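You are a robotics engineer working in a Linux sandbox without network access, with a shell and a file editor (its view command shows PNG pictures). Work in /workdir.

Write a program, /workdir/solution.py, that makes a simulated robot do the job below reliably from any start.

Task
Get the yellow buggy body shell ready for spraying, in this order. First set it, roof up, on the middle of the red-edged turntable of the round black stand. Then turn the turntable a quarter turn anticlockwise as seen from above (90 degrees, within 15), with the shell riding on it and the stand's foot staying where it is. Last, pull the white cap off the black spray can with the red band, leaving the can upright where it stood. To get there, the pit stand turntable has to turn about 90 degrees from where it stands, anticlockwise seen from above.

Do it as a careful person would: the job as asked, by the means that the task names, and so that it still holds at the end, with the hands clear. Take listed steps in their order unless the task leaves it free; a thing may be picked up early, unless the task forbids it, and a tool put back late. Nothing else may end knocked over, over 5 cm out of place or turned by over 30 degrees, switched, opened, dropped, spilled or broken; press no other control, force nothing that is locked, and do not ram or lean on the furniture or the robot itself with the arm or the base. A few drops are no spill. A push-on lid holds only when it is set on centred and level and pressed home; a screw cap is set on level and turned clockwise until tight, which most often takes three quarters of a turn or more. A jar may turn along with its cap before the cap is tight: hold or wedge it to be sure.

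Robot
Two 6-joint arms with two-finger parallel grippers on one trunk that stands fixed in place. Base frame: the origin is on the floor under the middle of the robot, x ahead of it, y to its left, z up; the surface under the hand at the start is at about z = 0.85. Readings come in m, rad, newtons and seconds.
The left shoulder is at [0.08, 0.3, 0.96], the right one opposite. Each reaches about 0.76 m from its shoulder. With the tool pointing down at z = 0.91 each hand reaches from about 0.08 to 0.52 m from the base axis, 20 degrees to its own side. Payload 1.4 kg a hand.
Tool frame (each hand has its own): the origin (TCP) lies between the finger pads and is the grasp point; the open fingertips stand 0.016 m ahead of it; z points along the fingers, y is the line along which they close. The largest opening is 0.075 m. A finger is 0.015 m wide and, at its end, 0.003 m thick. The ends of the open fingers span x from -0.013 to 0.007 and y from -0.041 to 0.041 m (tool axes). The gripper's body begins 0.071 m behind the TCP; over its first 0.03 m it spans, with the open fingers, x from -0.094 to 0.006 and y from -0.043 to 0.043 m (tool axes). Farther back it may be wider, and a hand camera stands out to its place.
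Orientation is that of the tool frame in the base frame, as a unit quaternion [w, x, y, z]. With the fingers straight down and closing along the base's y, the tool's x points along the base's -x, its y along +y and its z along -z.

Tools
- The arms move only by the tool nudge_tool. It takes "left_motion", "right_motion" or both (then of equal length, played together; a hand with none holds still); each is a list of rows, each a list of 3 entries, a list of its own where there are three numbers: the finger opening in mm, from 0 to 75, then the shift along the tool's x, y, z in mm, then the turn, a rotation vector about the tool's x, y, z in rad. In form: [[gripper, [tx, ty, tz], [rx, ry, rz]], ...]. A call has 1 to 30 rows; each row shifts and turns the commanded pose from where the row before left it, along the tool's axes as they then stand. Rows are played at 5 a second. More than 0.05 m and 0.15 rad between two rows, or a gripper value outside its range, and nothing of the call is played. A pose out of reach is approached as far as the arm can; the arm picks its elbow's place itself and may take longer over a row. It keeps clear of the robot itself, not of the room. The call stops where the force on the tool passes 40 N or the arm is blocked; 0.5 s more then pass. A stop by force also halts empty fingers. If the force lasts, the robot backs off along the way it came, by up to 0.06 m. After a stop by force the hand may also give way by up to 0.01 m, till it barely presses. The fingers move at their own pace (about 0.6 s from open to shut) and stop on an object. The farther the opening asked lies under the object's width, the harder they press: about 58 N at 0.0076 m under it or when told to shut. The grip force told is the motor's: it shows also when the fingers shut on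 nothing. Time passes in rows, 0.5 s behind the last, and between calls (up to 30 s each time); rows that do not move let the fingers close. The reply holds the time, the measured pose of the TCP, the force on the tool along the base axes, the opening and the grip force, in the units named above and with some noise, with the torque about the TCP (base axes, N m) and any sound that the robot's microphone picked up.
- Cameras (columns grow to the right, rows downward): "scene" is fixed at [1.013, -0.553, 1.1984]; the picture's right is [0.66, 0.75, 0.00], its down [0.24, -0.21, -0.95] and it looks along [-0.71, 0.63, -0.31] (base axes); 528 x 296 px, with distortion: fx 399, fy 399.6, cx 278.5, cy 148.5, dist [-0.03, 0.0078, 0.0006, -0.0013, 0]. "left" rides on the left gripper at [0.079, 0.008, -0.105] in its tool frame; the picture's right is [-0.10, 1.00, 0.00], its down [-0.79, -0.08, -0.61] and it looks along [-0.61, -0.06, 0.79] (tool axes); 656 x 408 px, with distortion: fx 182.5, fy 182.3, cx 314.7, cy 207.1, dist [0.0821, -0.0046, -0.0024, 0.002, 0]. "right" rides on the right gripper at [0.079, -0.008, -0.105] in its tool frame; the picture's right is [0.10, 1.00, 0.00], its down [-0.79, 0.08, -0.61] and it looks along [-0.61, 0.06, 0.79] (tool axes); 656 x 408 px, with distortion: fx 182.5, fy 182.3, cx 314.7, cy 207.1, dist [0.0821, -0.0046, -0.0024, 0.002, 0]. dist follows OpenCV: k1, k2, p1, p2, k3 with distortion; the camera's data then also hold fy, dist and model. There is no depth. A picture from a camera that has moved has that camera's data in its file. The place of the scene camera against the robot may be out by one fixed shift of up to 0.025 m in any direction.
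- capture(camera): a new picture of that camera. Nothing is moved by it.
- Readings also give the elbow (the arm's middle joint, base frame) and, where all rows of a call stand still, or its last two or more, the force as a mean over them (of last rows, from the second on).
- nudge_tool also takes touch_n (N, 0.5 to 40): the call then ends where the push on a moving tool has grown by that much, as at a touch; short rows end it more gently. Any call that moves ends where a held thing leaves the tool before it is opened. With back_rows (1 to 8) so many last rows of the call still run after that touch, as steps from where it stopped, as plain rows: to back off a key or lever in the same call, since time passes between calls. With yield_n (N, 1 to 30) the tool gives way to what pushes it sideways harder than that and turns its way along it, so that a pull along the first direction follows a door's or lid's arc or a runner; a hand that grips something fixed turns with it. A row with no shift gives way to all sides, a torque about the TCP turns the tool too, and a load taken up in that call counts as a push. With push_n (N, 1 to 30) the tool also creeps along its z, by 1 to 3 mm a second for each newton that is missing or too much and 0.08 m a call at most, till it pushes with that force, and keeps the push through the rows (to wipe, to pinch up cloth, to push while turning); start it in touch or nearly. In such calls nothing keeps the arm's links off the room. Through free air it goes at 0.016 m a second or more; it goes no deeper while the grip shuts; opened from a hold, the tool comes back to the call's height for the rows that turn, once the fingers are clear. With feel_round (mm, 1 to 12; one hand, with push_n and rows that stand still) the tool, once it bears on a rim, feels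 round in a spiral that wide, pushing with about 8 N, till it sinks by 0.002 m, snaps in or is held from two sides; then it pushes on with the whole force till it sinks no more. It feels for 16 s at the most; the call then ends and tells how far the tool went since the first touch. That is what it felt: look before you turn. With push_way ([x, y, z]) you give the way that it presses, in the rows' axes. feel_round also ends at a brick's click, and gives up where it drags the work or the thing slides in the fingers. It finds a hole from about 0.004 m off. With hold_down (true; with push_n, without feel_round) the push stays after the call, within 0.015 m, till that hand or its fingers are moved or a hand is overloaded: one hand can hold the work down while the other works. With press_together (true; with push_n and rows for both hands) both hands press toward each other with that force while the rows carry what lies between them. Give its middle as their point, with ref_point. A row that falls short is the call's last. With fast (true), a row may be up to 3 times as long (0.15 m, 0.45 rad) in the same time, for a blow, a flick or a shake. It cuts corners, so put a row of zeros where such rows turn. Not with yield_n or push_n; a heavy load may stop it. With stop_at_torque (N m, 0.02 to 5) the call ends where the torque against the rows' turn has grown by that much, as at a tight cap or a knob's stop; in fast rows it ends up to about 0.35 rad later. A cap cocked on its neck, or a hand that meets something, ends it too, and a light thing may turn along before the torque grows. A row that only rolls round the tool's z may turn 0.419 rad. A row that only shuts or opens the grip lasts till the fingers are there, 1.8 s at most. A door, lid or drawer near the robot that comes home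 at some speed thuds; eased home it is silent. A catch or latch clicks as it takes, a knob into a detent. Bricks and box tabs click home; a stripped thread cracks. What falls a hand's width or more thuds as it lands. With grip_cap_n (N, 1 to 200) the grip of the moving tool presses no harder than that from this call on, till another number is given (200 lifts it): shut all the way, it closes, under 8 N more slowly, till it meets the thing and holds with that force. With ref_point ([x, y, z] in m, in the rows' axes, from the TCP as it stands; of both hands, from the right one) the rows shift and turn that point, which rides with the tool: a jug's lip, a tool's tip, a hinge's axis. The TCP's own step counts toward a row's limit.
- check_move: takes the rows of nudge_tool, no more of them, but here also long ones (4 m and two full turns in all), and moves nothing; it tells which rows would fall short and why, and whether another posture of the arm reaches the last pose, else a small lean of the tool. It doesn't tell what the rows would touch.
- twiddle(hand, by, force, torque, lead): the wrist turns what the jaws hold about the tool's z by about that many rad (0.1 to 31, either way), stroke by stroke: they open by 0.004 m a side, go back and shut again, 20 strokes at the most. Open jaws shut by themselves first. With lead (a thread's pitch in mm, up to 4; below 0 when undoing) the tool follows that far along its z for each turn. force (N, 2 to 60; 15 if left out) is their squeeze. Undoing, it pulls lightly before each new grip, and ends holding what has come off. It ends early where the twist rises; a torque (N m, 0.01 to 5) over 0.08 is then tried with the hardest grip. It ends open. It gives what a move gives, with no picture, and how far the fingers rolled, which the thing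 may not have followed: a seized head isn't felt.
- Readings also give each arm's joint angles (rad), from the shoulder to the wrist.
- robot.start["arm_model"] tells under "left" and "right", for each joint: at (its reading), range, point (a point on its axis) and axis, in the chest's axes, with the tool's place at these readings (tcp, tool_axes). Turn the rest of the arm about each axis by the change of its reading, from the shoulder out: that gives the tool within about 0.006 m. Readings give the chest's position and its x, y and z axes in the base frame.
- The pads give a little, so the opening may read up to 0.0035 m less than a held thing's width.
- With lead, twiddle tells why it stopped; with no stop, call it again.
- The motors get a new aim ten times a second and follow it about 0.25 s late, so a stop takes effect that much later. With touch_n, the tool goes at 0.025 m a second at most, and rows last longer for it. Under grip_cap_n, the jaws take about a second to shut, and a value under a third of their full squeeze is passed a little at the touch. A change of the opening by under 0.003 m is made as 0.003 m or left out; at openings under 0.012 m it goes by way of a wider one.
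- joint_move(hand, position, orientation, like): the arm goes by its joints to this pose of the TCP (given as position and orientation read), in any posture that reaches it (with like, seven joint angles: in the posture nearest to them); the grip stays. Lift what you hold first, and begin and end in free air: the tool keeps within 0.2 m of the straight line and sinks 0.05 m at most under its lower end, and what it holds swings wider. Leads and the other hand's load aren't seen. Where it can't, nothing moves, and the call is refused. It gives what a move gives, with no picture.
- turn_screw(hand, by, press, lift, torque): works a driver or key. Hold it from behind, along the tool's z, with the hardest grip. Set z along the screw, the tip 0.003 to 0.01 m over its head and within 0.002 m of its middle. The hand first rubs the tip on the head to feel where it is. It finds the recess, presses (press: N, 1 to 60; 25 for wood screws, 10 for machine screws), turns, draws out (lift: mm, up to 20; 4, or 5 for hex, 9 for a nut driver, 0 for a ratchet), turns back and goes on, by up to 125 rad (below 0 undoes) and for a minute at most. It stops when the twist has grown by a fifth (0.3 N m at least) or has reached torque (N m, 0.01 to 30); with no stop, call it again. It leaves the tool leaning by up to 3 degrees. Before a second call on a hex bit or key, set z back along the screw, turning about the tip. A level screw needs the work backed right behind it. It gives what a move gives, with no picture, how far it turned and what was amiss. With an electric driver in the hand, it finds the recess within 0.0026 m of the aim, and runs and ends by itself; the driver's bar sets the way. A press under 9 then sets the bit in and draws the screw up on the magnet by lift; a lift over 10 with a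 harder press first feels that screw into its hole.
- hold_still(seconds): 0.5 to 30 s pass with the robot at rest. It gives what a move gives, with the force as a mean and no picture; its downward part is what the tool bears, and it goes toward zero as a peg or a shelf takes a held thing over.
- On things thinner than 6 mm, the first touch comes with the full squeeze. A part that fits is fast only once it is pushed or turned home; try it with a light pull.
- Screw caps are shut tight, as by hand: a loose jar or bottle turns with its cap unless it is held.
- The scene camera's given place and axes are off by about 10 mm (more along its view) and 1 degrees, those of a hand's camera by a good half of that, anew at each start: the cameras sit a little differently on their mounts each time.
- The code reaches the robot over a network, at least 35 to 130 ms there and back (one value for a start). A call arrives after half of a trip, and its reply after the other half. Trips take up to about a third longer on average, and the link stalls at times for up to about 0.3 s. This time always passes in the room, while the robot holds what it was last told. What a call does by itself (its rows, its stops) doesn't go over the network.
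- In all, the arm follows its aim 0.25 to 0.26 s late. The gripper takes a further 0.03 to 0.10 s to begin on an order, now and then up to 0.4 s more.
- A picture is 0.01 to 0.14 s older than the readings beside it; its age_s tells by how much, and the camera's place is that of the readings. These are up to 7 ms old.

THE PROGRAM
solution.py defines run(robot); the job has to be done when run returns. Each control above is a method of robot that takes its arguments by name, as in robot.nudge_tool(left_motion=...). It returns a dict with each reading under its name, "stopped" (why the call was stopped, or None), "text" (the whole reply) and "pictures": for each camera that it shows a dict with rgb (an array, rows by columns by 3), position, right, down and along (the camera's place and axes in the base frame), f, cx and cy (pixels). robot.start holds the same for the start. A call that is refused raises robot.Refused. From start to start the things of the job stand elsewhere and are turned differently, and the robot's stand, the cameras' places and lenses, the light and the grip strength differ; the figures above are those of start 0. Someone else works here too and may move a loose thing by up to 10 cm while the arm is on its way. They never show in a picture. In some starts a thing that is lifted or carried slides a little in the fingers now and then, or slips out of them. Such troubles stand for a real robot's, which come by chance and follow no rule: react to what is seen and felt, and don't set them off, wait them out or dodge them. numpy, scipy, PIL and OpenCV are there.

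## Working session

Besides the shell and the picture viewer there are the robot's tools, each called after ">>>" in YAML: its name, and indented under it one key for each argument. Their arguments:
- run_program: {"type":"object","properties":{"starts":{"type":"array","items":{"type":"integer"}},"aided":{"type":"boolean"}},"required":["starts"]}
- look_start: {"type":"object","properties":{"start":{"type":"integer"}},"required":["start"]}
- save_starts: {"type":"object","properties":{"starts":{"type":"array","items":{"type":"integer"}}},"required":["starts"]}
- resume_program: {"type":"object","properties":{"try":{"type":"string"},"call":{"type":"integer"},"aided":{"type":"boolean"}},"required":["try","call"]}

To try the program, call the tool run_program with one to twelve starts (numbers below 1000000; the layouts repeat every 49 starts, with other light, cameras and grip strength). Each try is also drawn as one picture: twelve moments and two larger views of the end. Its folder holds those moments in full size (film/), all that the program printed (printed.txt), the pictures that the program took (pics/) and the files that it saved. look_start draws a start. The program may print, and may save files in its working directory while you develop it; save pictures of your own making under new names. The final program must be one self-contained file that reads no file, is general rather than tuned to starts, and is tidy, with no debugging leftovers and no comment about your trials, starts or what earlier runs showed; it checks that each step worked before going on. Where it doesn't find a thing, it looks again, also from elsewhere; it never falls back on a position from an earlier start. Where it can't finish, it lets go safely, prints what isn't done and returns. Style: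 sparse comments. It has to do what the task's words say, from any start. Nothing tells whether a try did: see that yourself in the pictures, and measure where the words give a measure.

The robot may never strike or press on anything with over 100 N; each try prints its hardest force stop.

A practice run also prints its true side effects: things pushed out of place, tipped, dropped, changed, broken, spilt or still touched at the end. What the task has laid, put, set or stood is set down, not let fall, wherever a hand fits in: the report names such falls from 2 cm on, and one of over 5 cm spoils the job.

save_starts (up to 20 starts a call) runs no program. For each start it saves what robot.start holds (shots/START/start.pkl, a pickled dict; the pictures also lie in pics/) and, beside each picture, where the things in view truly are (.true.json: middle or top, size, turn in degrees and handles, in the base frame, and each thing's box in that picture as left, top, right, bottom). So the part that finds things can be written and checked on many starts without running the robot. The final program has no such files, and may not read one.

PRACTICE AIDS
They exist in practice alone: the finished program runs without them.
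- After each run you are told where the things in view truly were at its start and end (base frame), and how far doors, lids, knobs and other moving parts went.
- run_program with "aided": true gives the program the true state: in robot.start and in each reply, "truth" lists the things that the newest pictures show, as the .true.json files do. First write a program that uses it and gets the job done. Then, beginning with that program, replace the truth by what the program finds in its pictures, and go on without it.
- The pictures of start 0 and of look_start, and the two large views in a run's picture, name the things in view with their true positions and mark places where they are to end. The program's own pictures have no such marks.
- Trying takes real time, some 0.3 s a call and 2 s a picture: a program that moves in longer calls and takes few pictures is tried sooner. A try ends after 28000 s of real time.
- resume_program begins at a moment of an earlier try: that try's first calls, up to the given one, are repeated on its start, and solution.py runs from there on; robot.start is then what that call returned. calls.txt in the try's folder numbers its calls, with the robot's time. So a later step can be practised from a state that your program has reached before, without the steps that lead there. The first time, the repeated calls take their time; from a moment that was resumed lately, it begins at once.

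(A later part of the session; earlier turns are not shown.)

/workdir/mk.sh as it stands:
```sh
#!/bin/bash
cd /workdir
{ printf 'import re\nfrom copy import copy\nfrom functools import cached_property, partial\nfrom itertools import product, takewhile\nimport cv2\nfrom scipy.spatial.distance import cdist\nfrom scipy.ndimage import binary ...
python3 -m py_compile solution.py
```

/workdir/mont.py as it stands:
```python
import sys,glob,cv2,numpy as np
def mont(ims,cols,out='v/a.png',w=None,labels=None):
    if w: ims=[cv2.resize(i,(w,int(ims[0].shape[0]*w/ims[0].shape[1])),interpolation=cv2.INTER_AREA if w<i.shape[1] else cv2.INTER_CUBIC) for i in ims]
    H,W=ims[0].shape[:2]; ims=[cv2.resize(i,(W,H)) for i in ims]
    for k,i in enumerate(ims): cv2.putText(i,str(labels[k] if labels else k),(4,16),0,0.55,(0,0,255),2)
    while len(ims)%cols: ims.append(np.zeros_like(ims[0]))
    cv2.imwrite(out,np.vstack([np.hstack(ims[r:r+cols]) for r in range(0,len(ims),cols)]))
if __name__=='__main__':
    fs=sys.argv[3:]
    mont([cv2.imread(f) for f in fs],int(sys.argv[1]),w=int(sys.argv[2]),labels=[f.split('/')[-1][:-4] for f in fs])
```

>>> run_program:
  starts: [3012,3013,3014,3015,3016,3017,3018,3019,3020,3021,3022,3023]
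  aided: false

```text
start 3012: the program ran to its end; ended at 241 s after 139 calls; force stops 0; side effects: none; picture: runs/078_start3012/film.png
truly, at the start (base frame, m): buggy body shell middle [0.606, -0.337, 0.872], turned 26.0 degrees; pit stand top top [0.57, -0.1, 0.902], turned -90.0 degrees; pit stand turntable middle [0.57, -0.1, 0.897], turned to -0.0 degrees (shut 0.0, open 360.0); red spray paint can middle [0.449, 0.116, 0.939], turned 100.0 degrees; lid middle [0.449, 0.116, 1.023], turned 100.0 degrees; pit stand middle [0.57, -0.1, 0.871], turned -90.0 degrees; kitchen scale tare button middle [0.704, 0.135, 0.869], slid to -0.0 (shut 0.0, open 0.002); ribbed front wheel middle [0.738, -0.402, 0.877], turned -3.0 degrees; front suspension arm middle [0.736, -0.436, 0.875], turned to -0.1 degrees (shut -2.0, open 11.0); pliers middle [0.688, -0.042, 0.858], turned -84.0 degrees; front suspension arm middle [0.738, -0.513, 0.875], turned to -0.1 degrees (shut -2.0, open 11.0); servo tester knob middle [0.789, -0.215, 0.872], turned to -0.0 degrees (shut -70.0, open 70.0); servo tester middle [0.79, -0.215, 0.86], turned -90.0 degrees; kitchen scale middle [0.79, 0.19, 0.859], turned -90.0 degrees; tie rod middle [0.755, -0.518, 0.877], slid to -0.0 (shut -0.007, open 0.007); steering knuckle middle [0.74, -0.54, 0.877], turned to -0.0 degrees (shut -25.0, open 25.0)
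truly, at the end (base frame, m): buggy body shell middle [0.562, -0.089, 0.924], turned -135.0 degrees; pit stand top top [0.57, -0.1, 0.902], turned -4.0 degrees; pit stand turntable middle [0.57, -0.1, 0.897], turned to 85.4 degrees (shut 0.0, open 360.0); red spray paint can middle [0.45, 0.116, 0.939], turned 101.0 degrees; lid middle [0.488, -0.222, 0.876], turned 44.0 degrees; pit stand middle [0.57, -0.1, 0.871], turned -90.0 degrees
truly, parts that move: pit stand turntable turns from 0 (shut) to 360 (open) degrees: -0 at the start, -0 to 85.4 on the way, 85.4 at the end; kitchen scale tare button slides from 0 (shut) to 2 (open) mm: -0 at the start, -0 to -0 on the way, -0 at the end; front suspension arm turns from -2 (shut) to 11 (open) degrees: -0.1 at the start, -0.1 to -0.1 on the way, -0.1 at the end; front suspension arm turns from -2 (shut) to 11 (open) degrees: -0.1 at the start, -0.1 to -0.1 on the way, -0.1 at the end; servo tester knob turns from -70 (shut) to 70 (open) degrees: -0 at the start, -0 to -0 on the way, -0 at the end; tie rod slides from -7 (shut) to 7 (open) mm: -0 at the start, -0 to -0 on the way, -0 at the end; steering knuckle turns from -25 (shut) to 25 (open) degrees: -0 at the start, -0 to -0 on the way, -0 at the end; front suspension arm turns from -2 (shut) to 11 (open) degrees: -0.1 at the start, -0.1 to -0.1 on the way, -0.1 at the end

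start 3013: the program ran to its end; ended at 269 s after 173 calls; force stops 0; side effects: none; picture: runs/078_start3013/film.png
truly, at the start (base frame, m): buggy body shell middle [0.572, -0.371, 0.872], turned -107.0 degrees; pit stand top top [0.62, -0.05, 0.902], turned -90.0 degrees; pit stand turntable middle [0.62, -0.05, 0.897], turned to -0.0 degrees (shut 0.0, open 360.0); red spray paint can middle [0.562, 0.207, 0.939], turned 5.0 degrees; lid middle [0.562, 0.207, 1.023], turned 5.0 degrees; kitchen scale tare button middle [0.754, 0.185, 0.869], slid to -0.0 (shut 0.0, open 0.002); pit stand middle [0.62, -0.05, 0.871], turned -90.0 degrees; pliers middle [0.738, 0.008, 0.858], turned -84.0 degrees; kitchen scale middle [0.84, 0.24, 0.859], turned -90.0 degrees
truly, at the end (base frame, m): buggy body shell middle [0.629, -0.059, 0.924], turned 50.0 degrees; pit stand top top [0.62, -0.05, 0.902], turned -2.0 degrees; pit stand turntable middle [0.62, -0.05, 0.897], turned to 88.0 degrees (shut 0.0, open 360.0); red spray paint can middle [0.562, 0.207, 0.939], turned 6.0 degrees; lid middle [0.509, 0.073, 0.876], turned -32.0 degrees
truly, parts that move: pit stand turntable turns from 0 (shut) to 360 (open) degrees: -0 at the start, -4.6 to 88 on the way, 88 at the end; kitchen scale tare button slides from 0 (shut) to 2 (open) mm: -0 at the start, -0 to -0 on the way, -0 at the end; servo tester switch slides from 0 (shut) to 8 (open) mm: 0 at the start, 0 to 0 on the way, 0 at the end; servo tester knob turns from -70 (shut) to 70 (open) degrees: -0 at the start, -0 to -0 on the way, -0 at the end; front suspension arm turns from -2 (shut) to 11 (open) degrees: -0.1 at the start, -0.1 to -0.1 on the way, -0.1 at the end; front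 suspension arm turns from -2 (shut) to 11 (open) degrees: -0.1 at the start, -0.1 to -0.1 on the way, -0.1 at the end; front suspension arm turns from -2 (shut) to 11 (open) degrees: -0.1 at the start, -0.1 to -0.1 on the way, -0.1 at the end; steering bellcrank turns from -25 (shut) to 25 (open) degrees: -0 at the start, -0 to -0 on the way, -0 at the end

start 3014: the program ran to its end; ended at 279 s after 178 calls; force stops 0; side effects: none; picture: runs/078_start3014/film.png
truly, at the start (base frame, m): buggy body shell middle [0.562, -0.216, 0.872], turned 104.0 degrees; pit stand top top [0.57, -0.05, 0.902], turned -90.0 degrees; pit stand turntable middle [0.57, -0.05, 0.897], turned to -0.0 degrees (shut 0.0, open 360.0); red spray paint can middle [0.618, 0.242, 0.939], turned -124.0 degrees; lid middle [0.618, 0.242, 1.023], turned -124.0 degrees; pit stand middle [0.57, -0.05, 0.871], turned -90.0 degrees; kitchen scale tare button middle [0.704, 0.185, 0.869], slid to -0.0 (shut 0.0, open 0.002); ribbed front wheel middle [0.738, -0.352, 0.877], turned -3.0 degrees; front suspension arm middle [0.736, -0.386, 0.875], turned to -0.1 degrees (shut -2.0, open 11.0); front suspension arm middle [0.738, -0.463, 0.875], turned to -0.1 degrees (shut -2.0, open 11.0); steering bellcrank middle [0.764, -0.414, 0.872], turned to -0.0 degrees (shut -25.0, open 25.0); steering bellcrank middle [0.765, -0.434, 0.872], turned to -0.0 degrees (shut -25.0, open 25.0); steering knuckle middle [0.74, -0.49, 0.877], turned to -0.0 degrees (shut -25.0, open 25.0); tie rod middle [0.755, -0.468, 0.877], slid to -0.0 (shut -0.007, open 0.007); ribbed front wheel middle [0.74, -0.5, 0.877], turned 0.0 degrees; kitchen scale middle [0.79, 0.24, 0.859],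 turned -90.0 degrees
truly, at the end (base frame, m): buggy body shell middle [0.566, -0.047, 0.924], turned -131.0 degrees; pit stand top top [0.57, -0.05, 0.902], turned -1.0 degrees; pit stand turntable middle [0.57, -0.05, 0.897], turned to 89.0 degrees (shut 0.0, open 360.0); red spray paint can middle [0.609, 0.243, 0.939], turned -125.0 degrees; lid middle [0.471, -0.181, 0.876], turned -177.0 degrees
truly, parts that move: pit stand turntable turns from 0 (shut) to 360 (open) degrees: -0 at the start, -0 to 89 on the way, 89 at the end; kitchen scale tare button slides from 0 (shut) to 2 (open) mm: -0 at the start, -0 to -0 on the way, -0 at the end; front suspension arm turns from -2 (shut) to 11 (open) degrees: -0.1 at the start, -0.1 to -0.1 on the way, -0.1 at the end; front suspension arm turns from -2 (shut) to 11 (open) degrees: -0.1 at the start, -0.1 to -0.1 on the way, -0.1 at the end; steering bellcrank turns from -25 (shut) to 25 (open) degrees: -0 at the start, -0 to -0 on the way, -0 at the end; steering bellcrank turns from -25 (shut) to 25 (open) degrees: -0 at the start, -0 to -0 on the way, -0 at the end; steering knuckle turns from -25 (shut) to 25 (open) degrees: -0 at the start, -0 to -0 on the way, -0 at the end; tie rod slides from -7 (shut) to 7 (open) mm: -0 at the start, -0 to -0 on the way, -0 at the end

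start 3015: the program ran to its end; ended at 225 s after 133 calls; force stops 0; side effects: none; picture: runs/078_start3015/film.png
truly, at the start (base frame, m): buggy body shell middle [0.56, -0.306, 0.872], turned -156.0 degrees; pit stand top top [0.62, -0.1, 0.902], turned -90.0 degrees; pit stand turntable middle [0.62, -0.1, 0.897], turned to -0.0 degrees (shut 0.0, open 360.0); red spray paint can middle [0.637, 0.104, 0.939], turned 161.0 degrees; pit stand middle [0.62, -0.1, 0.871], turned -90.0 degrees; lid middle [0.637, 0.104, 1.023], turned 161.0 degrees; kitchen scale tare button middle [0.754, 0.135, 0.869], slid to -0.0 (shut 0.0, open 0.002); ribbed front wheel middle [0.788, -0.402, 0.877], turned -3.0 degrees; front suspension arm middle [0.786, -0.436, 0.875], turned to -0.1 degrees (shut -2.0, open 11.0); tie rod middle [0.802, -0.431, 0.877], slid to -0.0 (shut -0.007, open 0.007); pliers middle [0.738, -0.042, 0.858], turned -84.0 degrees; servo tester switch middle [0.822, -0.211, 0.868], slid to 0.0 (shut 0.0, open 0.008); front suspension arm middle [0.788, -0.513, 0.875], turned to -0.1 degrees (shut -2.0, open 11.0); steering bellcrank middle [0.814, -0.464, 0.872], turned to -0.0 degrees (shut -25.0, open 25.0); servo tester knob middle [0.839, -0.215, 0.872], turned to -0.0 degrees (shut -70.0, open 70.0)
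truly, at the end (base frame, m): buggy body shell middle [0.626, -0.105, 0.924], turned 52.0 degrees; pit stand top top [0.62, -0.1, 0.902], turned 3.0 degrees; pit stand turntable middle [0.62, -0.1, 0.897], turned to 93.3 degrees (shut 0.0, open 360.0); red spray paint can middle [0.637, 0.104, 0.939], turned 162.0 degrees; lid middle [0.517, 0.045, 0.876], turned 135.0 degrees
truly, parts that move: pit stand turntable turns from 0 (shut) to 360 (open) degrees: -0 at the start, -0 to 93.3 on the way, 93.3 at the end; kitchen scale tare button slides from 0 (shut) to 2 (open) mm: -0 at the start, -0 to -0 on the way, -0 at the end; front suspension arm turns from -2 (shut) to 11 (open) degrees: -0.1 at the start, -0.1 to -0.1 on the way, -0.1 at the end; tie rod slides from -7 (shut) to 7 (open) mm: -0 at the start, -0 to -0 on the way, -0 at the end; servo tester switch slides from 0 (shut) to 8 (open) mm: 0 at the start, 0 to 0 on the way, 0 at the end; front suspension arm turns from -2 (shut) to 11 (open) degrees: -0.1 at the start, -0.1 to -0.1 on the way, -0.1 at the end; steering bellcrank turns from -25 (shut) to 25 (open) degrees: -0 at the start, -0 to -0 on the way, -0 at the end; servo tester knob turns from -70 (shut) to 70 (open) degrees: -0 at the start, -0 to -0 on the way, -0 at the end

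start 3016: the program ran to its end; ended at 225 s after 135 calls; force stops 0; side effects: none; picture: runs/078_start3016/film.png
truly, at the start (base frame, m): buggy body shell middle [0.48, -0.265, 0.872], turned -112.0 degrees; pit stand top top [0.52, -0.05, 0.902], turned -90.0 degrees; pit stand turntable middle [0.52, -0.05, 0.897], turned to -0.0 degrees (shut 0.0, open 360.0); red spray paint can middle [0.416, 0.213, 0.939], turned -22.0 degrees; lid middle [0.416, 0.213, 1.023], turned -22.0 degrees; kitchen scale tare button middle [0.654, 0.185, 0.869], slid to -0.0 (shut 0.0, open 0.002); kitchen scale middle [0.74, 0.24, 0.859], turned -90.0 degrees; pliers middle [0.638, 0.008, 0.858], turned -84.0 degrees; pit stand middle [0.52, -0.05, 0.871], turned -90.0 degrees; front suspension arm middle [0.686, -0.386, 0.875], turned to -0.1 degrees (shut -2.0, open 11.0); ribbed front wheel middle [0.688, -0.352, 0.877], turned -3.0 degrees; servo lead middle [0.763, -0.384, 0.872]
truly, at the end (base frame, m): buggy body shell middle [0.526, -0.055, 0.924], turned 51.0 degrees; pit stand top top [0.521, -0.05, 0.902], turned 2.0 degrees; pit stand turntable middle [0.521, -0.05, 0.897], turned to 91.7 degrees (shut 0.0, open 360.0); red spray paint can middle [0.416, 0.213, 0.939], turned -21.0 degrees; lid middle [0.442, -0.174, 0.876], turned -90.0 degrees; pit stand middle [0.521, -0.05, 0.871], turned -90.0 degrees; ribbed front wheel middle [0.688, -0.352, 0.877], turned -3.0 degrees; front suspension arm middle [0.686, -0.386, 0.875], turned to -0.1 degrees (shut -2.0, open 11.0); kitchen scale tare button middle [0.654, 0.185, 0.869], slid to -0.0 (shut 0.0, open 0.002)
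truly, parts that move: pit stand turntable turns from 0 (shut) to 360 (open) degrees: -0 at the start, -0 to 91.7 on the way, 91.7 at the end; kitchen scale tare button slides from 0 (shut) to 2 (open) mm: -0 at the start, -0 to -0 on the way, -0 at the end; front suspension arm turns from -2 (shut) to 11 (open) degrees: -0.1 at the start, -0.1 to -0.1 on the way, -0.1 at the end; servo tester switch slides from 0 (shut) to 8 (open) mm: 0 at the start, 0 to 0 on the way, 0 at the end; servo tester knob turns from -70 (shut) to 70 (open) degrees: -0 at the start, -0 to -0 on the way, -0 at the end; front suspension arm turns from -2 (shut) to 11 (open) degrees: -0.1 at the start, -0.1 to -0.1 on the way, -0.1 at the end; front suspension arm turns from -2 (shut) to 11 (open) degrees: -0.1 at the start, -0.1 to -0.1 on the way, -0.1 at the end; steering knuckle turns from -25 (shut) to 25 (open) degrees: -0 at the start, -0 to -0 on the way, -0 at the end

start 3017: the program ran to its end; ended at 293 s after 155 calls; force stops 0; side effects: none; picture: runs/078_start3017/film.png
truly, at the start (base frame, m): buggy body shell middle [0.511, -0.24, 0.872], turned 21.0 degrees; pit stand top top [0.57, -0.05, 0.902], turned -90.0 degrees; pit stand turntable middle [0.57, -0.05, 0.897], turned to -0.0 degrees (shut 0.0, open 360.0); red spray paint can middle [0.435, 0.121, 0.939], turned -147.0 degrees; lid middle [0.435, 0.121, 1.023], turned -147.0 degrees; pit stand middle [0.57, -0.05, 0.871], turned -90.0 degrees; kitchen scale tare button middle [0.704, 0.185, 0.869], slid to -0.0 (shut 0.0, open 0.002); front suspension arm middle [0.738, -0.463, 0.875], turned to -0.1 degrees (shut -2.0, open 11.0); steering knuckle middle [0.74, -0.49, 0.877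], turned to -0.0 degrees (shut -25.0, open 25.0); kitchen scale middle [0.79, 0.24, 0.859], turned -90.0 degrees; ribbed front wheel middle [0.74, -0.5, 0.877], turned 0.0 degrees; servo tester switch middle [0.772, -0.161, 0.868], slid to 0.0 (shut 0.0, open 0.008); pliers middle [0.688, 0.008, 0.858], turned -84.0 degrees; servo tester knob middle [0.789, -0.165, 0.872], turned to -0.0 degrees (shut -70.0, open 70.0); servo tester middle [0.79, -0.165, 0.86], turned -90.0 degrees
truly, at the end (base frame, m): buggy body shell middle [0.565, -0.046, 0.924], turned -130.0 degrees; pit stand top top [0.57, -0.05, 0.902], turned 1.0 degrees; pit stand turntable middle [0.57, -0.05, 0.897], turned to 91.4 degrees (shut 0.0, open 360.0); red spray paint can middle [0.435, 0.121, 0.939], turned -147.0 degrees; lid middle [0.483, -0.177, 0.876], turned 148.0 degrees
truly, parts that move: pit stand turntable turns from 0 (shut) to 360 (open) degrees: -0 at the start, -0 to 91.4 on the way, 91.4 at the end; kitchen scale tare button slides from 0 (shut) to 2 (open) mm: -0 at the start, -0 to -0 on the way, -0 at the end; front suspension arm turns from -2 (shut) to 11 (open) degrees: -0.1 at the start, -0.1 to -0.1 on the way, -0.1 at the end; steering knuckle turns from -25 (shut) to 25 (open) degrees: -0 at the start, -0 to -0 on the way, -0 at the end; servo tester switch slides from 0 (shut) to 8 (open) mm: 0 at the start, 0 to 0 on the way, 0 at the end; servo tester knob turns from -70 (shut) to 70 (open) degrees: -0 at the start, -0 to -0 on the way, -0 at the end; front suspension arm turns from -2 (shut) to 11 (open) degrees: -0.1 at the start, -0.1 to -0.1 on the way, -0.1 at the end; front suspension arm turns from -2 (shut) to 11 (open) degrees: -0.1 at the start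, -0.1 to -0.1 on the way, -0.1 at the end
Trying again: the shell is not seen in the hand
Trying again: the shell is no longer where it was seen
Trying again: the shell could not be set on the middle of the turntable

start 3018: the program ran to its end; ended at 286 s after 174 calls; force stops 0; side effects: none; picture: runs/078_start3018/film.png
truly, at the start (base frame, m): buggy body shell middle [0.552, -0.366, 0.872], turned 142.0 degrees; pit stand top top [0.57, -0.05, 0.902], turned -90.0 degrees; pit stand turntable middle [0.57, -0.05, 0.897], turned to -0.0 degrees (shut 0.0, open 360.0); red spray paint can middle [0.599, 0.102, 0.939], turned 96.0 degrees; lid middle [0.599, 0.102, 1.023], turned 96.0 degrees; pit stand middle [0.57, -0.05, 0.871], turned -90.0 degrees; kitchen scale middle [0.79, 0.24, 0.859], turned -90.0 degrees; pliers middle [0.688, 0.008, 0.858], turned -84.0 degrees; ribbed front wheel middle [0.74, -0.5, 0.877], turned 0.0 degrees; front suspension arm middle [0.738, -0.463, 0.875], turned to -0.1 degrees (shut -2.0, open 11.0)
truly, at the end (base frame, m): buggy body shell middle [0.562, -0.044, 0.924], turned -133.0 degrees; pit stand top top [0.57, -0.05, 0.902], turned -4.0 degrees; pit stand turntable middle [0.57, -0.05, 0.897], turned to 86.0 degrees (shut 0.0, open 360.0); red spray paint can middle [0.6, 0.101, 0.939], turned 96.0 degrees; lid middle [0.45, 0.09, 0.876], turned 68.0 degrees
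truly, parts that move: pit stand turntable turns from 0 (shut) to 360 (open) degrees: -0 at the start, -0.7 to 86 on the way, 86 at the end; front suspension arm turns from -2 (shut) to 11 (open) degrees: -0.1 at the start, -0.1 to -0.1 on the way, -0.1 at the end; kitchen scale tare button slides from 0 (shut) to 2 (open) mm: -0 at the start, -0 to -0 on the way, -0 at the end; servo tester knob turns from -70 (shut) to 70 (open) degrees: -0 at the start, -0 to -0 on the way, -0 at the end; servo tester switch slides from 0 (shut) to 8 (open) mm: 0 at the start, 0 to 0 on the way, 0 at the end; front suspension arm turns from -2 (shut) to 11 (open) degrees: -0.1 at the start, -0.1 to -0.1 on the way, -0.1 at the end; front suspension arm turns from -2 (shut) to 11 (open) degrees: -0.1 at the start, -0.1 to -0.1 on the way, -0.1 at the end; steering bellcrank turns from -25 (shut) to 25 (open) degrees: -0 at the start, -0 to -0 on the way, -0 at the end
Trying again: the shell slides in the fingers

start 3019: the program ran to its end; ended at 226 s after 138 calls; force stops 0; side effects: none; picture: runs/078_start3019/film.png
truly, at the start (base frame, m): buggy body shell middle [0.558, -0.29, 0.872], turned -46.0 degrees; pit stand top top [0.57, 0.0, 0.902], turned -90.0 degrees; pit stand turntable middle [0.57, 0.0, 0.897], turned to -0.0 degrees (shut 0.0, open 360.0); red spray paint can middle [0.457, 0.181, 0.939], turned 26.0 degrees; lid middle [0.457, 0.181, 1.023], turned 26.0 degrees; kitchen scale tare button middle [0.704, 0.235, 0.869], slid to -0.0 (shut 0.0, open 0.002); ribbed front wheel middle [0.738, -0.302, 0.877], turned -3.0 degrees; pit stand middle [0.57, 0.0, 0.871], turned -90.0 degrees; front suspension arm middle [0.738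, -0.413, 0.875], turned to -0.1 degrees (shut -2.0, open 11.0); pliers middle [0.688, 0.058, 0.858], turned -84.0 degrees; steering bellcrank middle [0.764, -0.364, 0.872], turned to -0.0 degrees (shut -25.0, open 25.0); ribbed front wheel middle [0.74, -0.45, 0.877], turned 0.0 degrees; kitchen scale middle [0.79, 0.29, 0.859], turned -90.0 degrees; servo lead middle [0.813, -0.334, 0.872]; servo tester switch middle [0.772, -0.111, 0.868], slid to 0.0 (shut 0.0, open 0.008); servo tester knob middle [0.789, -0.115, 0.872], turned to -0.0 degrees (shut -70.0, open 70.0)
truly, at the end (base frame, m): buggy body shell middle [0.577, -0.004, 0.924], turned 48.0 degrees; pit stand top top [0.57, 0.0, 0.902], turned -4.0 degrees; pit stand turntable middle [0.57, 0.0, 0.897], turned to 85.7 degrees (shut 0.0, open 360.0); red spray paint can middle [0.458, 0.181, 0.939], turned 26.0 degrees; lid middle [0.488, -0.129, 0.876], turned -24.0 degrees
truly, parts that move: pit stand turntable turns from 0 (shut) to 360 (open) degrees: -0 at the start, -2.7 to 85.7 on the way, 85.7 at the end; kitchen scale tare button slides from 0 (shut) to 2 (open) mm: -0 at the start, -0 to -0 on the way, -0 at the end; front suspension arm turns from -2 (shut) to 11 (open) degrees: -0.1 at the start, -0.1 to -0.1 on the way, -0.1 at the end; steering bellcrank turns from -25 (shut) to 25 (open) degrees: -0 at the start, -0 to -0 on the way, -0 at the end; servo tester switch slides from 0 (shut) to 8 (open) mm: 0 at the start, 0 to 0 on the way, 0 at the end; servo tester knob turns from -70 (shut) to 70 (open) degrees: -0 at the start, -0 to -0 on the way, -0 at the end; front suspension arm turns from -2 (shut) to 11 (open) degrees: -0.1 at the start, -0.1 to -0.1 on the way, -0.1 at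 the end; front suspension arm turns from -2 (shut) to 11 (open) degrees: -0.1 at the start, -0.1 to -0.1 on the way, -0.1 at the end

start 3020: the program ran to its end; ended at 284 s after 168 calls; force stops 0; side effects: none; picture: runs/078_start3020/film.png
truly, at the start (base frame, m): buggy body shell middle [0.552, -0.363, 0.872], turned -121.0 degrees; pit stand top top [0.57, 0.0, 0.902], turned -90.0 degrees; pit stand turntable middle [0.57, 0.0, 0.897], turned to -0.0 degrees (shut 0.0, open 360.0); red spray paint can middle [0.476, 0.252, 0.939], turned 42.0 degrees; lid middle [0.476, 0.252, 1.023], turned 42.0 degrees; ribbed front wheel middle [0.74, -0.45, 0.877], turned 0.0 degrees; front suspension arm middle [0.738, -0.413, 0.875], turned to -0.1 degrees (shut -2.0, open 11.0); tie rod middle [0.755, -0.418, 0.877], slid to -0.0 (shut -0.007, open 0.007); kitchen scale middle [0.79, 0.29, 0.859], turned -90.0 degrees; front suspension arm middle [0.736, -0.336, 0.875], turned to -0.1 degrees (shut -2.0, open 11.0); steering rack middle [0.752, -0.374, 0.87], slid to -0.0 (shut -0.007, open 0.007); steering bellcrank middle [0.765, -0.384, 0.872], turned to -0.0 degrees (shut -25.0, open 25.0)
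truly, at the end (base frame, m): buggy body shell middle [0.579, -0.003, 0.924], turned 41.0 degrees; pit stand top top [0.57, 0.0, 0.902], turned -4.0 degrees; pit stand turntable middle [0.57, 0.0, 0.897], turned to 86.0 degrees (shut 0.0, open 360.0); red spray paint can middle [0.476, 0.252, 0.939], turned 42.0 degrees; lid middle [0.479, -0.126, 0.876], turned -12.0 degrees
truly, parts that move: pit stand turntable turns from 0 (shut) to 360 (open) degrees: -0 at the start, -0 to 86 on the way, 86 at the end; front suspension arm turns from -2 (shut) to 11 (open) degrees: -0.1 at the start, -0.1 to -0.1 on the way, -0.1 at the end; tie rod slides from -7 (shut) to 7 (open) mm: -0 at the start, -0 to -0 on the way, -0 at the end; front suspension arm turns from -2 (shut) to 11 (open) degrees: -0.1 at the start, -0.1 to -0.1 on the way, -0.1 at the end; steering rack slides from -7 (shut) to 7 (open) mm: -0 at the start, -0 to -0 on the way, -0 at the end; steering bellcrank turns from -25 (shut) to 25 (open) degrees: -0 at the start, -0 to -0 on the way, -0 at the end; servo tester knob turns from -70 (shut) to 70 (open) degrees: -0 at the start, -0 to -0 on the way, -0 at the end; front suspension arm turns from -2 (shut) to 11 (open) degrees: -0.1 at the start, -0.1 to -0.1 on the way, -0.1 at the end
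Trying again: a move was stopped: stopped in row 17 (right hand): the held thing left the tool; the commanded pose is now the measured one

start 3021: the program ran to its end; ended at 227 s after 134 calls; force stops 0; side effects: none; picture: runs/078_start3021/film.png
truly, at the start (base frame, m): buggy body shell middle [0.498, -0.417, 0.872], turned 160.0 degrees; pit stand top top [0.52, -0.1, 0.902], turned -90.0 degrees; pit stand turntable middle [0.52, -0.1, 0.897], turned to -0.0 degrees (shut 0.0, open 360.0); red spray paint can middle [0.564, 0.172, 0.939], turned 81.0 degrees; lid middle [0.564, 0.172, 1.023], turned 81.0 degrees; kitchen scale middle [0.74, 0.19, 0.859], turned -90.0 degrees; ribbed front wheel middle [0.69, -0.55, 0.877], turned 0.0 degrees; front suspension arm middle [0.688, -0.513, 0.875], turned to -0.1 degrees (shut -2.0, open 11.0); front suspension arm middle [0.686, -0.436, 0.875], turned to -0.1 degrees (shut -2.0, open 11.0); pliers middle [0.638, -0.042, 0.858], turned -84.0 degrees; ribbed front wheel middle [0.688, -0.402, 0.877], turned -3.0 degrees; pit stand middle [0.52, -0.1, 0.871], turned -90.0 degrees
truly, at the end (base frame, m): buggy body shell middle [0.513, -0.09, 0.924], turned -132.0 degrees; pit stand top top [0.52, -0.1, 0.902], turned -2.0 degrees; pit stand turntable middle [0.52, -0.1, 0.897], turned to 88.4 degrees (shut 0.0, open 360.0); red spray paint can middle [0.564, 0.172, 0.939], turned 81.0 degrees; lid middle [0.454, 0.1, 0.876], turned 56.0 degrees; pit stand middle [0.52, -0.1, 0.871], turned -90.0 degrees; ribbed front wheel middle [0.688, -0.402, 0.877], turned -3.0 degrees; front suspension arm middle [0.686, -0.436, 0.875], turned to -0.1 degrees (shut -2.0, open 11.0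)
truly, parts that move: pit stand turntable turns from 0 (shut) to 360 (open) degrees: -0 at the start, -0 to 88.4 on the way, 88.4 at the end; front suspension arm turns from -2 (shut) to 11 (open) degrees: -0.1 at the start, -0.1 to -0.1 on the way, -0.1 at the end; front suspension arm turns from -2 (shut) to 11 (open) degrees: -0.1 at the start, -0.1 to -0.1 on the way, -0.1 at the end; servo tester switch slides from 0 (shut) to 8 (open) mm: 0 at the start, 0 to 0 on the way, 0 at the end; servo tester knob turns from -70 (shut) to 70 (open) degrees: -0 at the start, -0 to -0 on the way, -0 at the end; kitchen scale tare button slides from 0 (shut) to 2 (open) mm: -0 at the start, -0 to -0 on the way, -0 at the end; battery strap turns from 0 (shut) to 115 (open) degrees: -0 at the start, -0 to -0 on the way, -0 at the end; rear suspension arm turns from -2 (shut) to 11 (open) degrees: -0.1 at the start, -0.1 to -0.1 on the way, -0.1 at the end

start 3022: the program ran to its end; ended at 300 s after 181 calls; force stops 0; side effects: none; picture: runs/078_start3022/film.png
truly, at the start (base frame, m): buggy body shell middle [0.541, -0.284, 0.872], turned -18.0 degrees; pit stand top top [0.62, -0.05, 0.902], turned -90.0 degrees; pit stand turntable middle [0.62, -0.05, 0.897], turned to -0.0 degrees (shut 0.0, open 360.0); red spray paint can middle [0.602, 0.267, 0.939], turned 100.0 degrees; lid middle [0.602, 0.267, 1.023], turned 100.0 degrees; kitchen scale tare button middle [0.754, 0.185, 0.869], slid to -0.0 (shut 0.0, open 0.002); pit stand middle [0.62, -0.05, 0.871], turned -90.0 degrees; pliers middle [0.738, 0.008, 0.858], turned -84.0 degrees; kitchen scale middle [0.84, 0.24, 0.859], turned -90.0 degrees
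truly, at the end (base frame, m): buggy body shell middle [0.631, -0.056, 0.924], turned 52.0 degrees; pit stand top top [0.62, -0.05, 0.902], turned 3.0 degrees; pit stand turntable middle [0.62, -0.05, 0.897], turned to 92.8 degrees (shut 0.0, open 360.0); red spray paint can middle [0.601, 0.266, 0.939], turned 99.0 degrees; lid middle [0.555, -0.171, 0.876], turned 26.0 degrees
truly, parts that move: pit stand turntable turns from 0 (shut) to 360 (open) degrees: -0 at the start, -0 to 92.8 on the way, 92.8 at the end; kitchen scale tare button slides from 0 (shut) to 2 (open) mm: -0 at the start, -0 to -0 on the way, -0 at the end; servo tester switch slides from 0 (shut) to 8 (open) mm: 0 at the start, 0 to 0 on the way, 0 at the end; servo tester knob turns from -70 (shut) to 70 (open) degrees: -0 at the start, -0 to -0 on the way, -0 at the end; front suspension arm turns from -2 (shut) to 11 (open) degrees: -0.1 at the start, -0.1 to -0.1 on the way, -0.1 at the end; steering bellcrank turns from -25 (shut) to 25 (open) degrees: -0 at the start, -0 to -0 on the way, -0 at the end; front suspension arm turns from -2 (shut) to 11 (open) degrees: -0.1 at the start, -0.1 to -0.1 on the way, -0.1 at the end; steering bellcrank turns from -25 (shut) to 25 (open) degrees: -0 at the start, -0 to -0 on the way, -0 at the end

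start 3023: the program ran to its end; ended at 267 s after 171 calls; force stops 0; side effects: none; picture: runs/078_start3023/film.png
truly, at the start (base frame, m): buggy body shell middle [0.559, -0.302, 0.872], turned -161.0 degrees; pit stand top top [0.62, -0.1, 0.902], turned -90.0 degrees; pit stand turntable middle [0.62, -0.1, 0.897], turned to -0.0 degrees (shut 0.0, open 360.0); red spray paint can middle [0.535, 0.159, 0.939], turned -69.0 degrees; lid middle [0.535, 0.159, 1.023], turned -69.0 degrees; pit stand middle [0.62, -0.1, 0.871], turned -90.0 degrees; kitchen scale tare button middle [0.754, 0.135, 0.869], slid to -0.0 (shut 0.0, open 0.002); ribbed front wheel middle [0.788, -0.402, 0.877], turned -3.0 degrees; pliers middle [0.738, -0.042, 0.858], turned -84.0 degrees; servo tester switch middle [0.822, -0.211, 0.868], slid to 0.0 (shut 0.0, open 0.008); front suspension arm middle [0.788, -0.513, 0.875], turned to -0.1 degrees (shut -2.0, open 11.0)
truly, at the end (base frame, m): buggy body shell middle [0.632, -0.108, 0.924], turned 50.0 degrees; pit stand top top [0.62, -0.1, 0.902], turned 1.0 degrees; pit stand turntable middle [0.62, -0.1, 0.897], turned to 90.6 degrees (shut 0.0, open 360.0); red spray paint can middle [0.536, 0.159, 0.939], turned -69.0 degrees; lid middle [0.506, 0.014, 0.876], turned -127.0 degrees
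truly, parts that move: pit stand turntable turns from 0 (shut) to 360 (open) degrees: -0 at the start, -0.7 to 90.6 on the way, 90.6 at the end; kitchen scale tare button slides from 0 (shut) to 2 (open) mm: -0 at the start, -0 to -0 on the way, -0 at the end; servo tester switch slides from 0 (shut) to 8 (open) mm: 0 at the start, 0 to 0 on the way, 0 at the end; front suspension arm turns from -2 (shut) to 11 (open) degrees: -0.1 at the start, -0.1 to -0.1 on the way, -0.1 at the end; servo tester knob turns from -70 (shut) to 70 (open) degrees: -0 at the start, -0 to -0 on the way, -0 at the end; tie rod slides from -7 (shut) to 7 (open) mm: -0 at the start, -0 to -0 on the way, -0 at the end; front suspension arm turns from -2 (shut) to 11 (open) degrees: -0.1 at the start, -0.1 to -0.1 on the way, -0.1 at the end; front suspension arm turns from -2 (shut) to 11 (open) degrees: -0.1 at the start, -0.1 to -0.1 on the way, -0.1 at the end
```

View /workdir/runs/078_start3017/film.png

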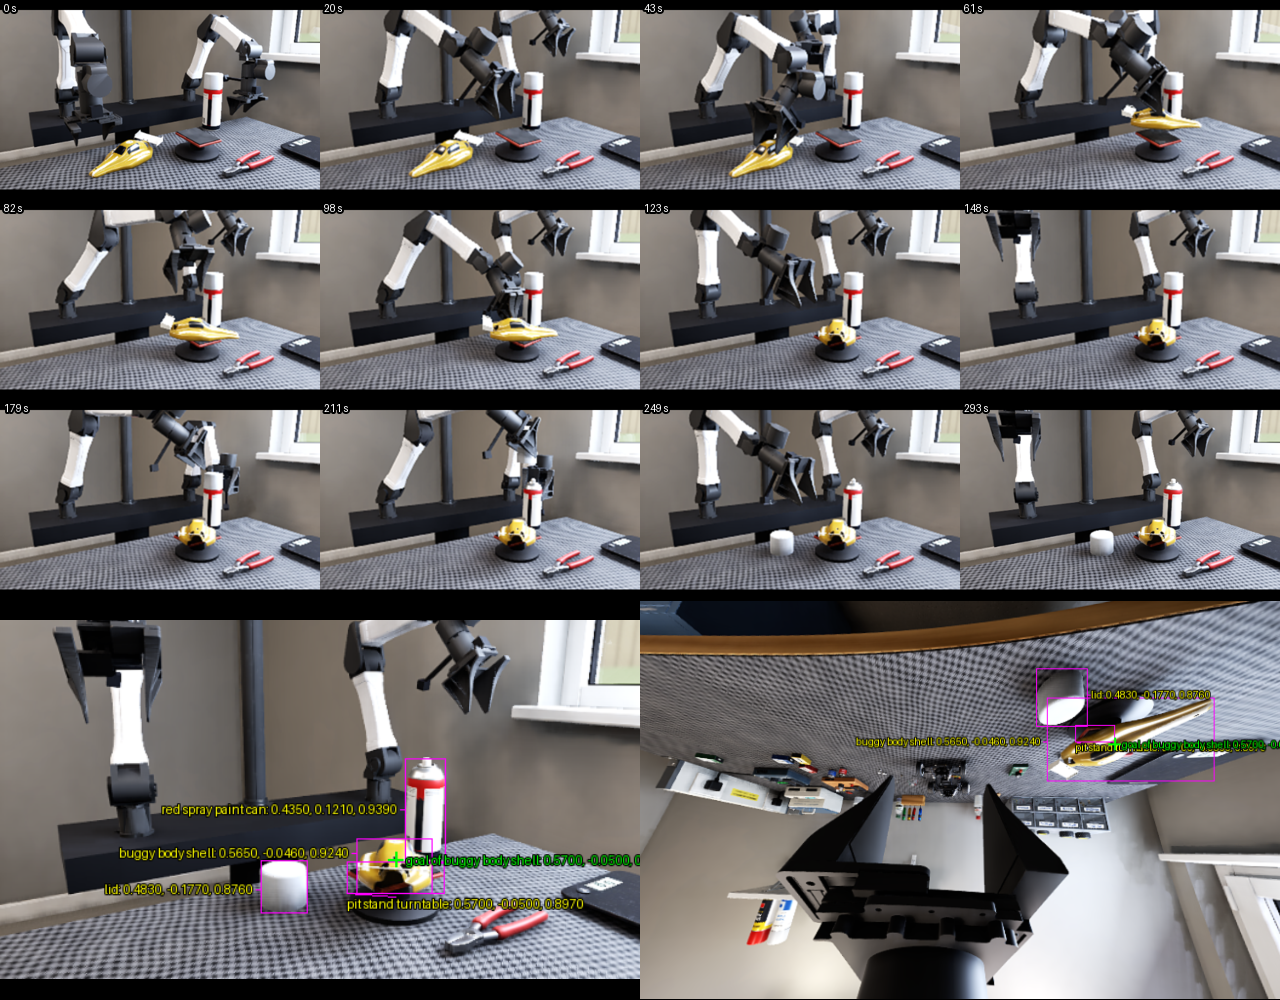

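```bash
cd /workdir; ls runs/078_start3017/pics | tr '\n' ' '; grep capture runs/078_start3017/calls.txt | tr '\n' ';'; cat dev/base.py | head -60
```

```text
000_left.json 000_left.png 000_right.json 000_right.png 000_scene.json 000_scene.png 007_left.json 007_left.png 010_right.json 010_right.png 014_right.json 014_right.png 016_right.json 016_right.png 019_left.json 019_left.png 022_right.json 022_right.png 041_right.json 041_right.png 043_left.json 043_left.png 054_right.json 054_right.png 058_right.json 058_right.png 084_right.json 084_right.png 087_right.json 087_right.png 090_left.json 090_left.png 092_right.json 092_right.png 100_right.json 100_right.png 103_right.json 103_right.png 106_right.json 106_right.png 108_left.json 108_left.png 110_right.json 110_right.png 114_left.json 114_left.png 142_right.json 142_right.png 164_right.json 164_right.png 167_right.json 167_right.png 169_right.json 169_right.png 172_right.json 172_right.png 174_right.json 174_right.png 176_right.json 176_right.png 183_right.json 183_right.png 6 9.3 s capture;8 11.9 s capture;11 20.5 s capture;13 25.0 s capture;15 32.3 s capture;17 37.3 s capture;32 60.7 s capture;34 62.9 s capture;42 81.7 s capture;45 89.1 s capture;67 117.1 s capture;69 123.2 s capture;71 131.9 s capture;73 137.3 s capture;79 153.0 s capture;81 156.7 s capture;83 167.2 s capture;85 172.9 s capture;87 175.3 s capture;90 179.4 s capture;115 217.0 s capture;135 246.2 s capture;137 249.5 s capture;139 254.1 s capture;141 264.2 s capture;143 267.1 s capture;145 270.8 s capture;151 282.4 s capture;import re,sys,pickle,json,glob,os,time
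import numpy as np, cv2
from copy import copy
from functools import partial, cached_property
from itertools import product, takewhile
from scipy.spatial.distance import cdist
from scipy.ndimage import gaussian_filter1d, binary_fill_holes
from scipy.spatial import cKDTree
sys.path.insert(0,'/workdir')
from mont import mont
for _f in ["kin","cam","weave","edges","hand","body","things","arm","bench","plan"]: exec(open(f'/workdir/dev/{_f}.py').read())
np.set_printoptions(precision=4,suppress=True,linewidth=200)
def start(i): return pickle.load(open(f'/workdir/shots/{i}/start.pkl','rb'))
def things(i):
    T={}
    for c in ['scene','left','right']:
        for t in json.load(open(f'/workdir/shots/{i}/pics/000_{c}.true.json'))['things']: T.setdefault(t['name'],t)
    return T
def loadpic(f):
    d=json.load(open(f[:-4]+'.json')); d['rgb']=cv2.imread(f)[...,::-1].copy(); return d
def top(v,c,half=0.15,res=0.0005,z=0.85,pose=None):
    g=np.arange(-half,half,res); Y,X=np.meshgrid(c[1]-g,c[0]-g)
    return sample(v.rgb,v.project(np.dstack([X,Y,0*X+z]),pose))[...,::-1].copy()
def pose_of(r, side):
    w, x, y, z = r[side + "_orientation"]
    return frame(Rotation.from_quat([x, y, z, w]).as_matrix(), r[side + "_position"])
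def nominal(side):
    s=1 if side=='left' else -1
    return frame(Rotation.from_matrix(np.array([[-0.098*s,-0.7872,-0.6088],[0.9952,-0.0775*s,-0.0605*s],[0,-0.6118,0.791]])).as_matrix(),[0.079,0.008*s,-0.105])
def things(i):
    T={}
    for c in ['scene','left','right']:
        for t in json.load(open(f'/workdir/shots/{i}/pics/000_{c}.true.json'))['things']: T.setdefault(t['name'],t)
    T.setdefault('pit stand',{'centre':T['pit stand top']['top']})
    return T
def overlay(v,sets,size=(520,400),pad=24,gamma=0.7,focus=None):
    q=np.vstack(sets) if focus is None else focus; q=q[v.inside(q,-30)]; c=(q.max(0)+q.min(0))/2; s=min(np.array(size)/(np.ptp(q,axis=0)+pad)); h=np.array(size)/2
    im=cv2.warpAffine((255*(v.rgb[...,::-1]/255.)**gamma).astype(np.uint8),np.array([[s,0,h[0]-s*c[0]],[0,s,h[1]-s*c[1]]]),size,flags=cv2.INTER_CUBIC)
    for k,px in enumerate(sets):
        for u in (px-c)*s+h: cv2.circle(im,tuple(int(round(a)) for a in u),1,[(0,255,0),(255,255,0),(255,0,255),(0,255,255),(255,0,0)][k%5],-1)
    return im[::-1,::-1].copy()
class Fake:
    def __init__(s,i): s.start=start(i)
def world(i):
    r=Fake(i); latest=dict(r.start); L=Arm(r,'left',latest); R=Arm(r,'right',latest); L.other,R.other=R,L
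    for A in (L,R): A.offsets=np.zeros(7); A.shift=np.zeros(3); A.clues=[]
    t=things(i); B=Bench(); st=t['pit stand']['centre']
    B.things['stand']=lying([*st[:2],0],TABLE); B.things['can']=lying([*t['red spray paint can']['centre'][:2],0],TABLE)
    B.things['shell']=lying([*t['buggy body shell']['centre'][:2],np.radians(t['buggy body shell']['yaw']-90)],TABLE); B.left_end=st[1]+.39
    X,Y=CELLS[...,0]-st[0],CELLS[...,1]-st[1]
    rect=lambda x0,x1,y0,y1:(X>x0)&(X<x1)&(Y>y0)&(Y<y1)
    B.bare=rect(-.175,.3,-.65,.39)&~rect(.135,1,-.5,-.27)&~rect(.09,.16,-.04,.15)&~rect(.13,1,.17,1)&~rect(.18,1,-.14,-.085)
    for n in B.things: B.eyes[n]=B.things[n][:3,3]+[-.18,0,.2]; B.bare&=~B.footprint(n,.006,True)
    for A in (L,R): A.latest[A.side+'_position']=[.33,A.kin.base[1],1.11]
    return B,L,R
def sights(run):
    d=glob.glob(f'/workdir/runs/{run}*')[0]; Z=pickle.load(open(d+'/sights.pkl','rb'))
    fs=[f for f in sorted(glob.glob(d+'/pics/*.png')) if 'scene' not in f and not os.path.basename(f).startswith('000')]
    class L:
        def __len__(s): return len(Z)
```

```bash
cd /workdir; python3 - <<'EOF'
import cv2,numpy as np
d='runs/078_start3017/pics/'
ims=[cv2.imread(d+f+'.png')[::-1,::-1] for f in ('041_right','043_left','054_right','087_right')]
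cv2.imwrite('v/a.png',np.vstack([np.hstack(ims[:2]),np.hstack(ims[2:])]))
EOF
sed -n 28,46p runs/078_start3017/calls.txt | tr '\n' ';'
```

```text
28 55.4 s nudge_tool;29 56.9 s nudge_tool;30 58.1 s nudge_tool;31 60.7 s nudge_tool;32 60.7 s capture;33 62.8 s nudge_tool;34 62.9 s capture;35 64.8 s nudge_tool;36 66.3 s nudge_tool;37 67.8 s nudge_tool;38 68.8 s nudge_tool;39 72.8 s nudge_tool;40 77.3 s nudge_tool;41 81.7 s nudge_tool;42 81.7 s capture;43 87.2 s nudge_tool;44 89.0 s nudge_tool;45 89.1 s capture;46 90.6 s nudge_tool;
```

View /workdir/v/a.png

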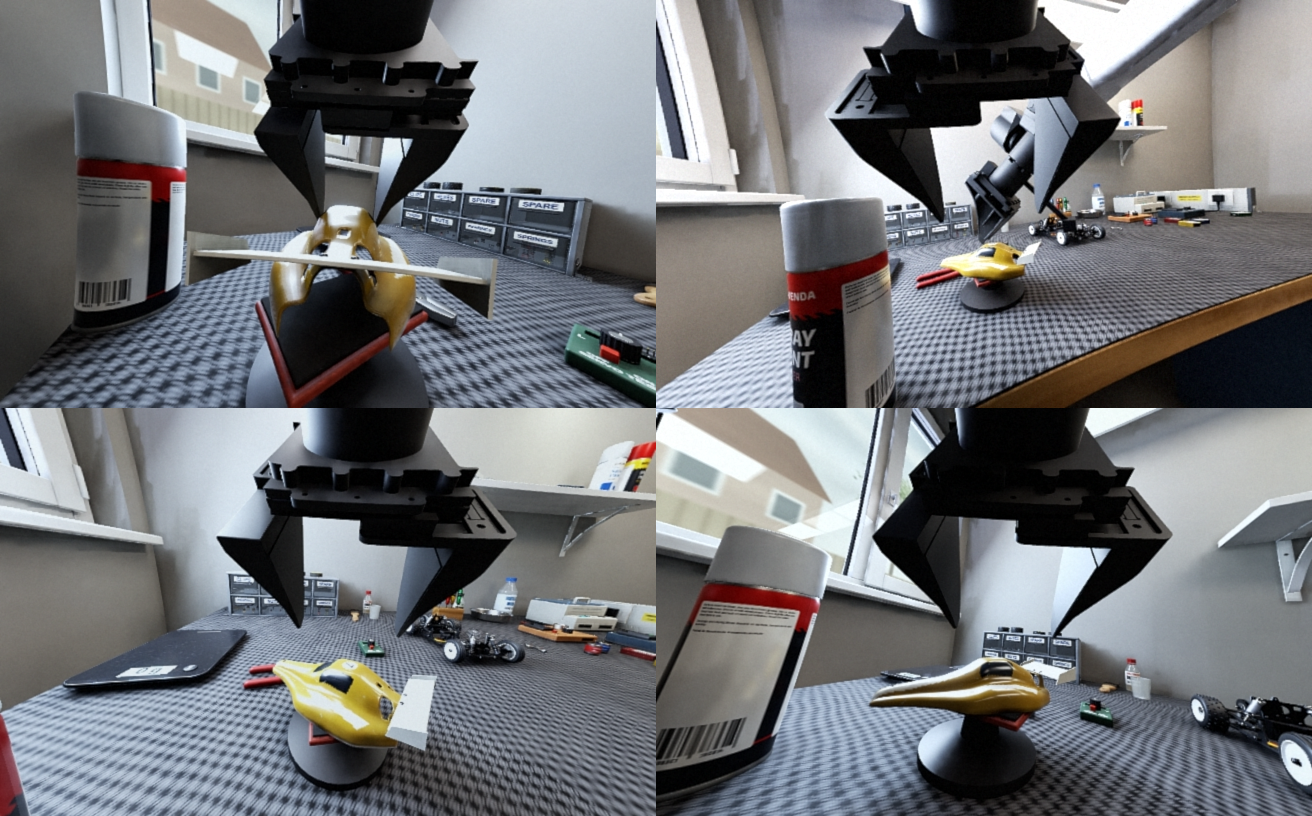

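```bash
cd /workdir; ./mk.sh job && echo built
```

```text
built
```

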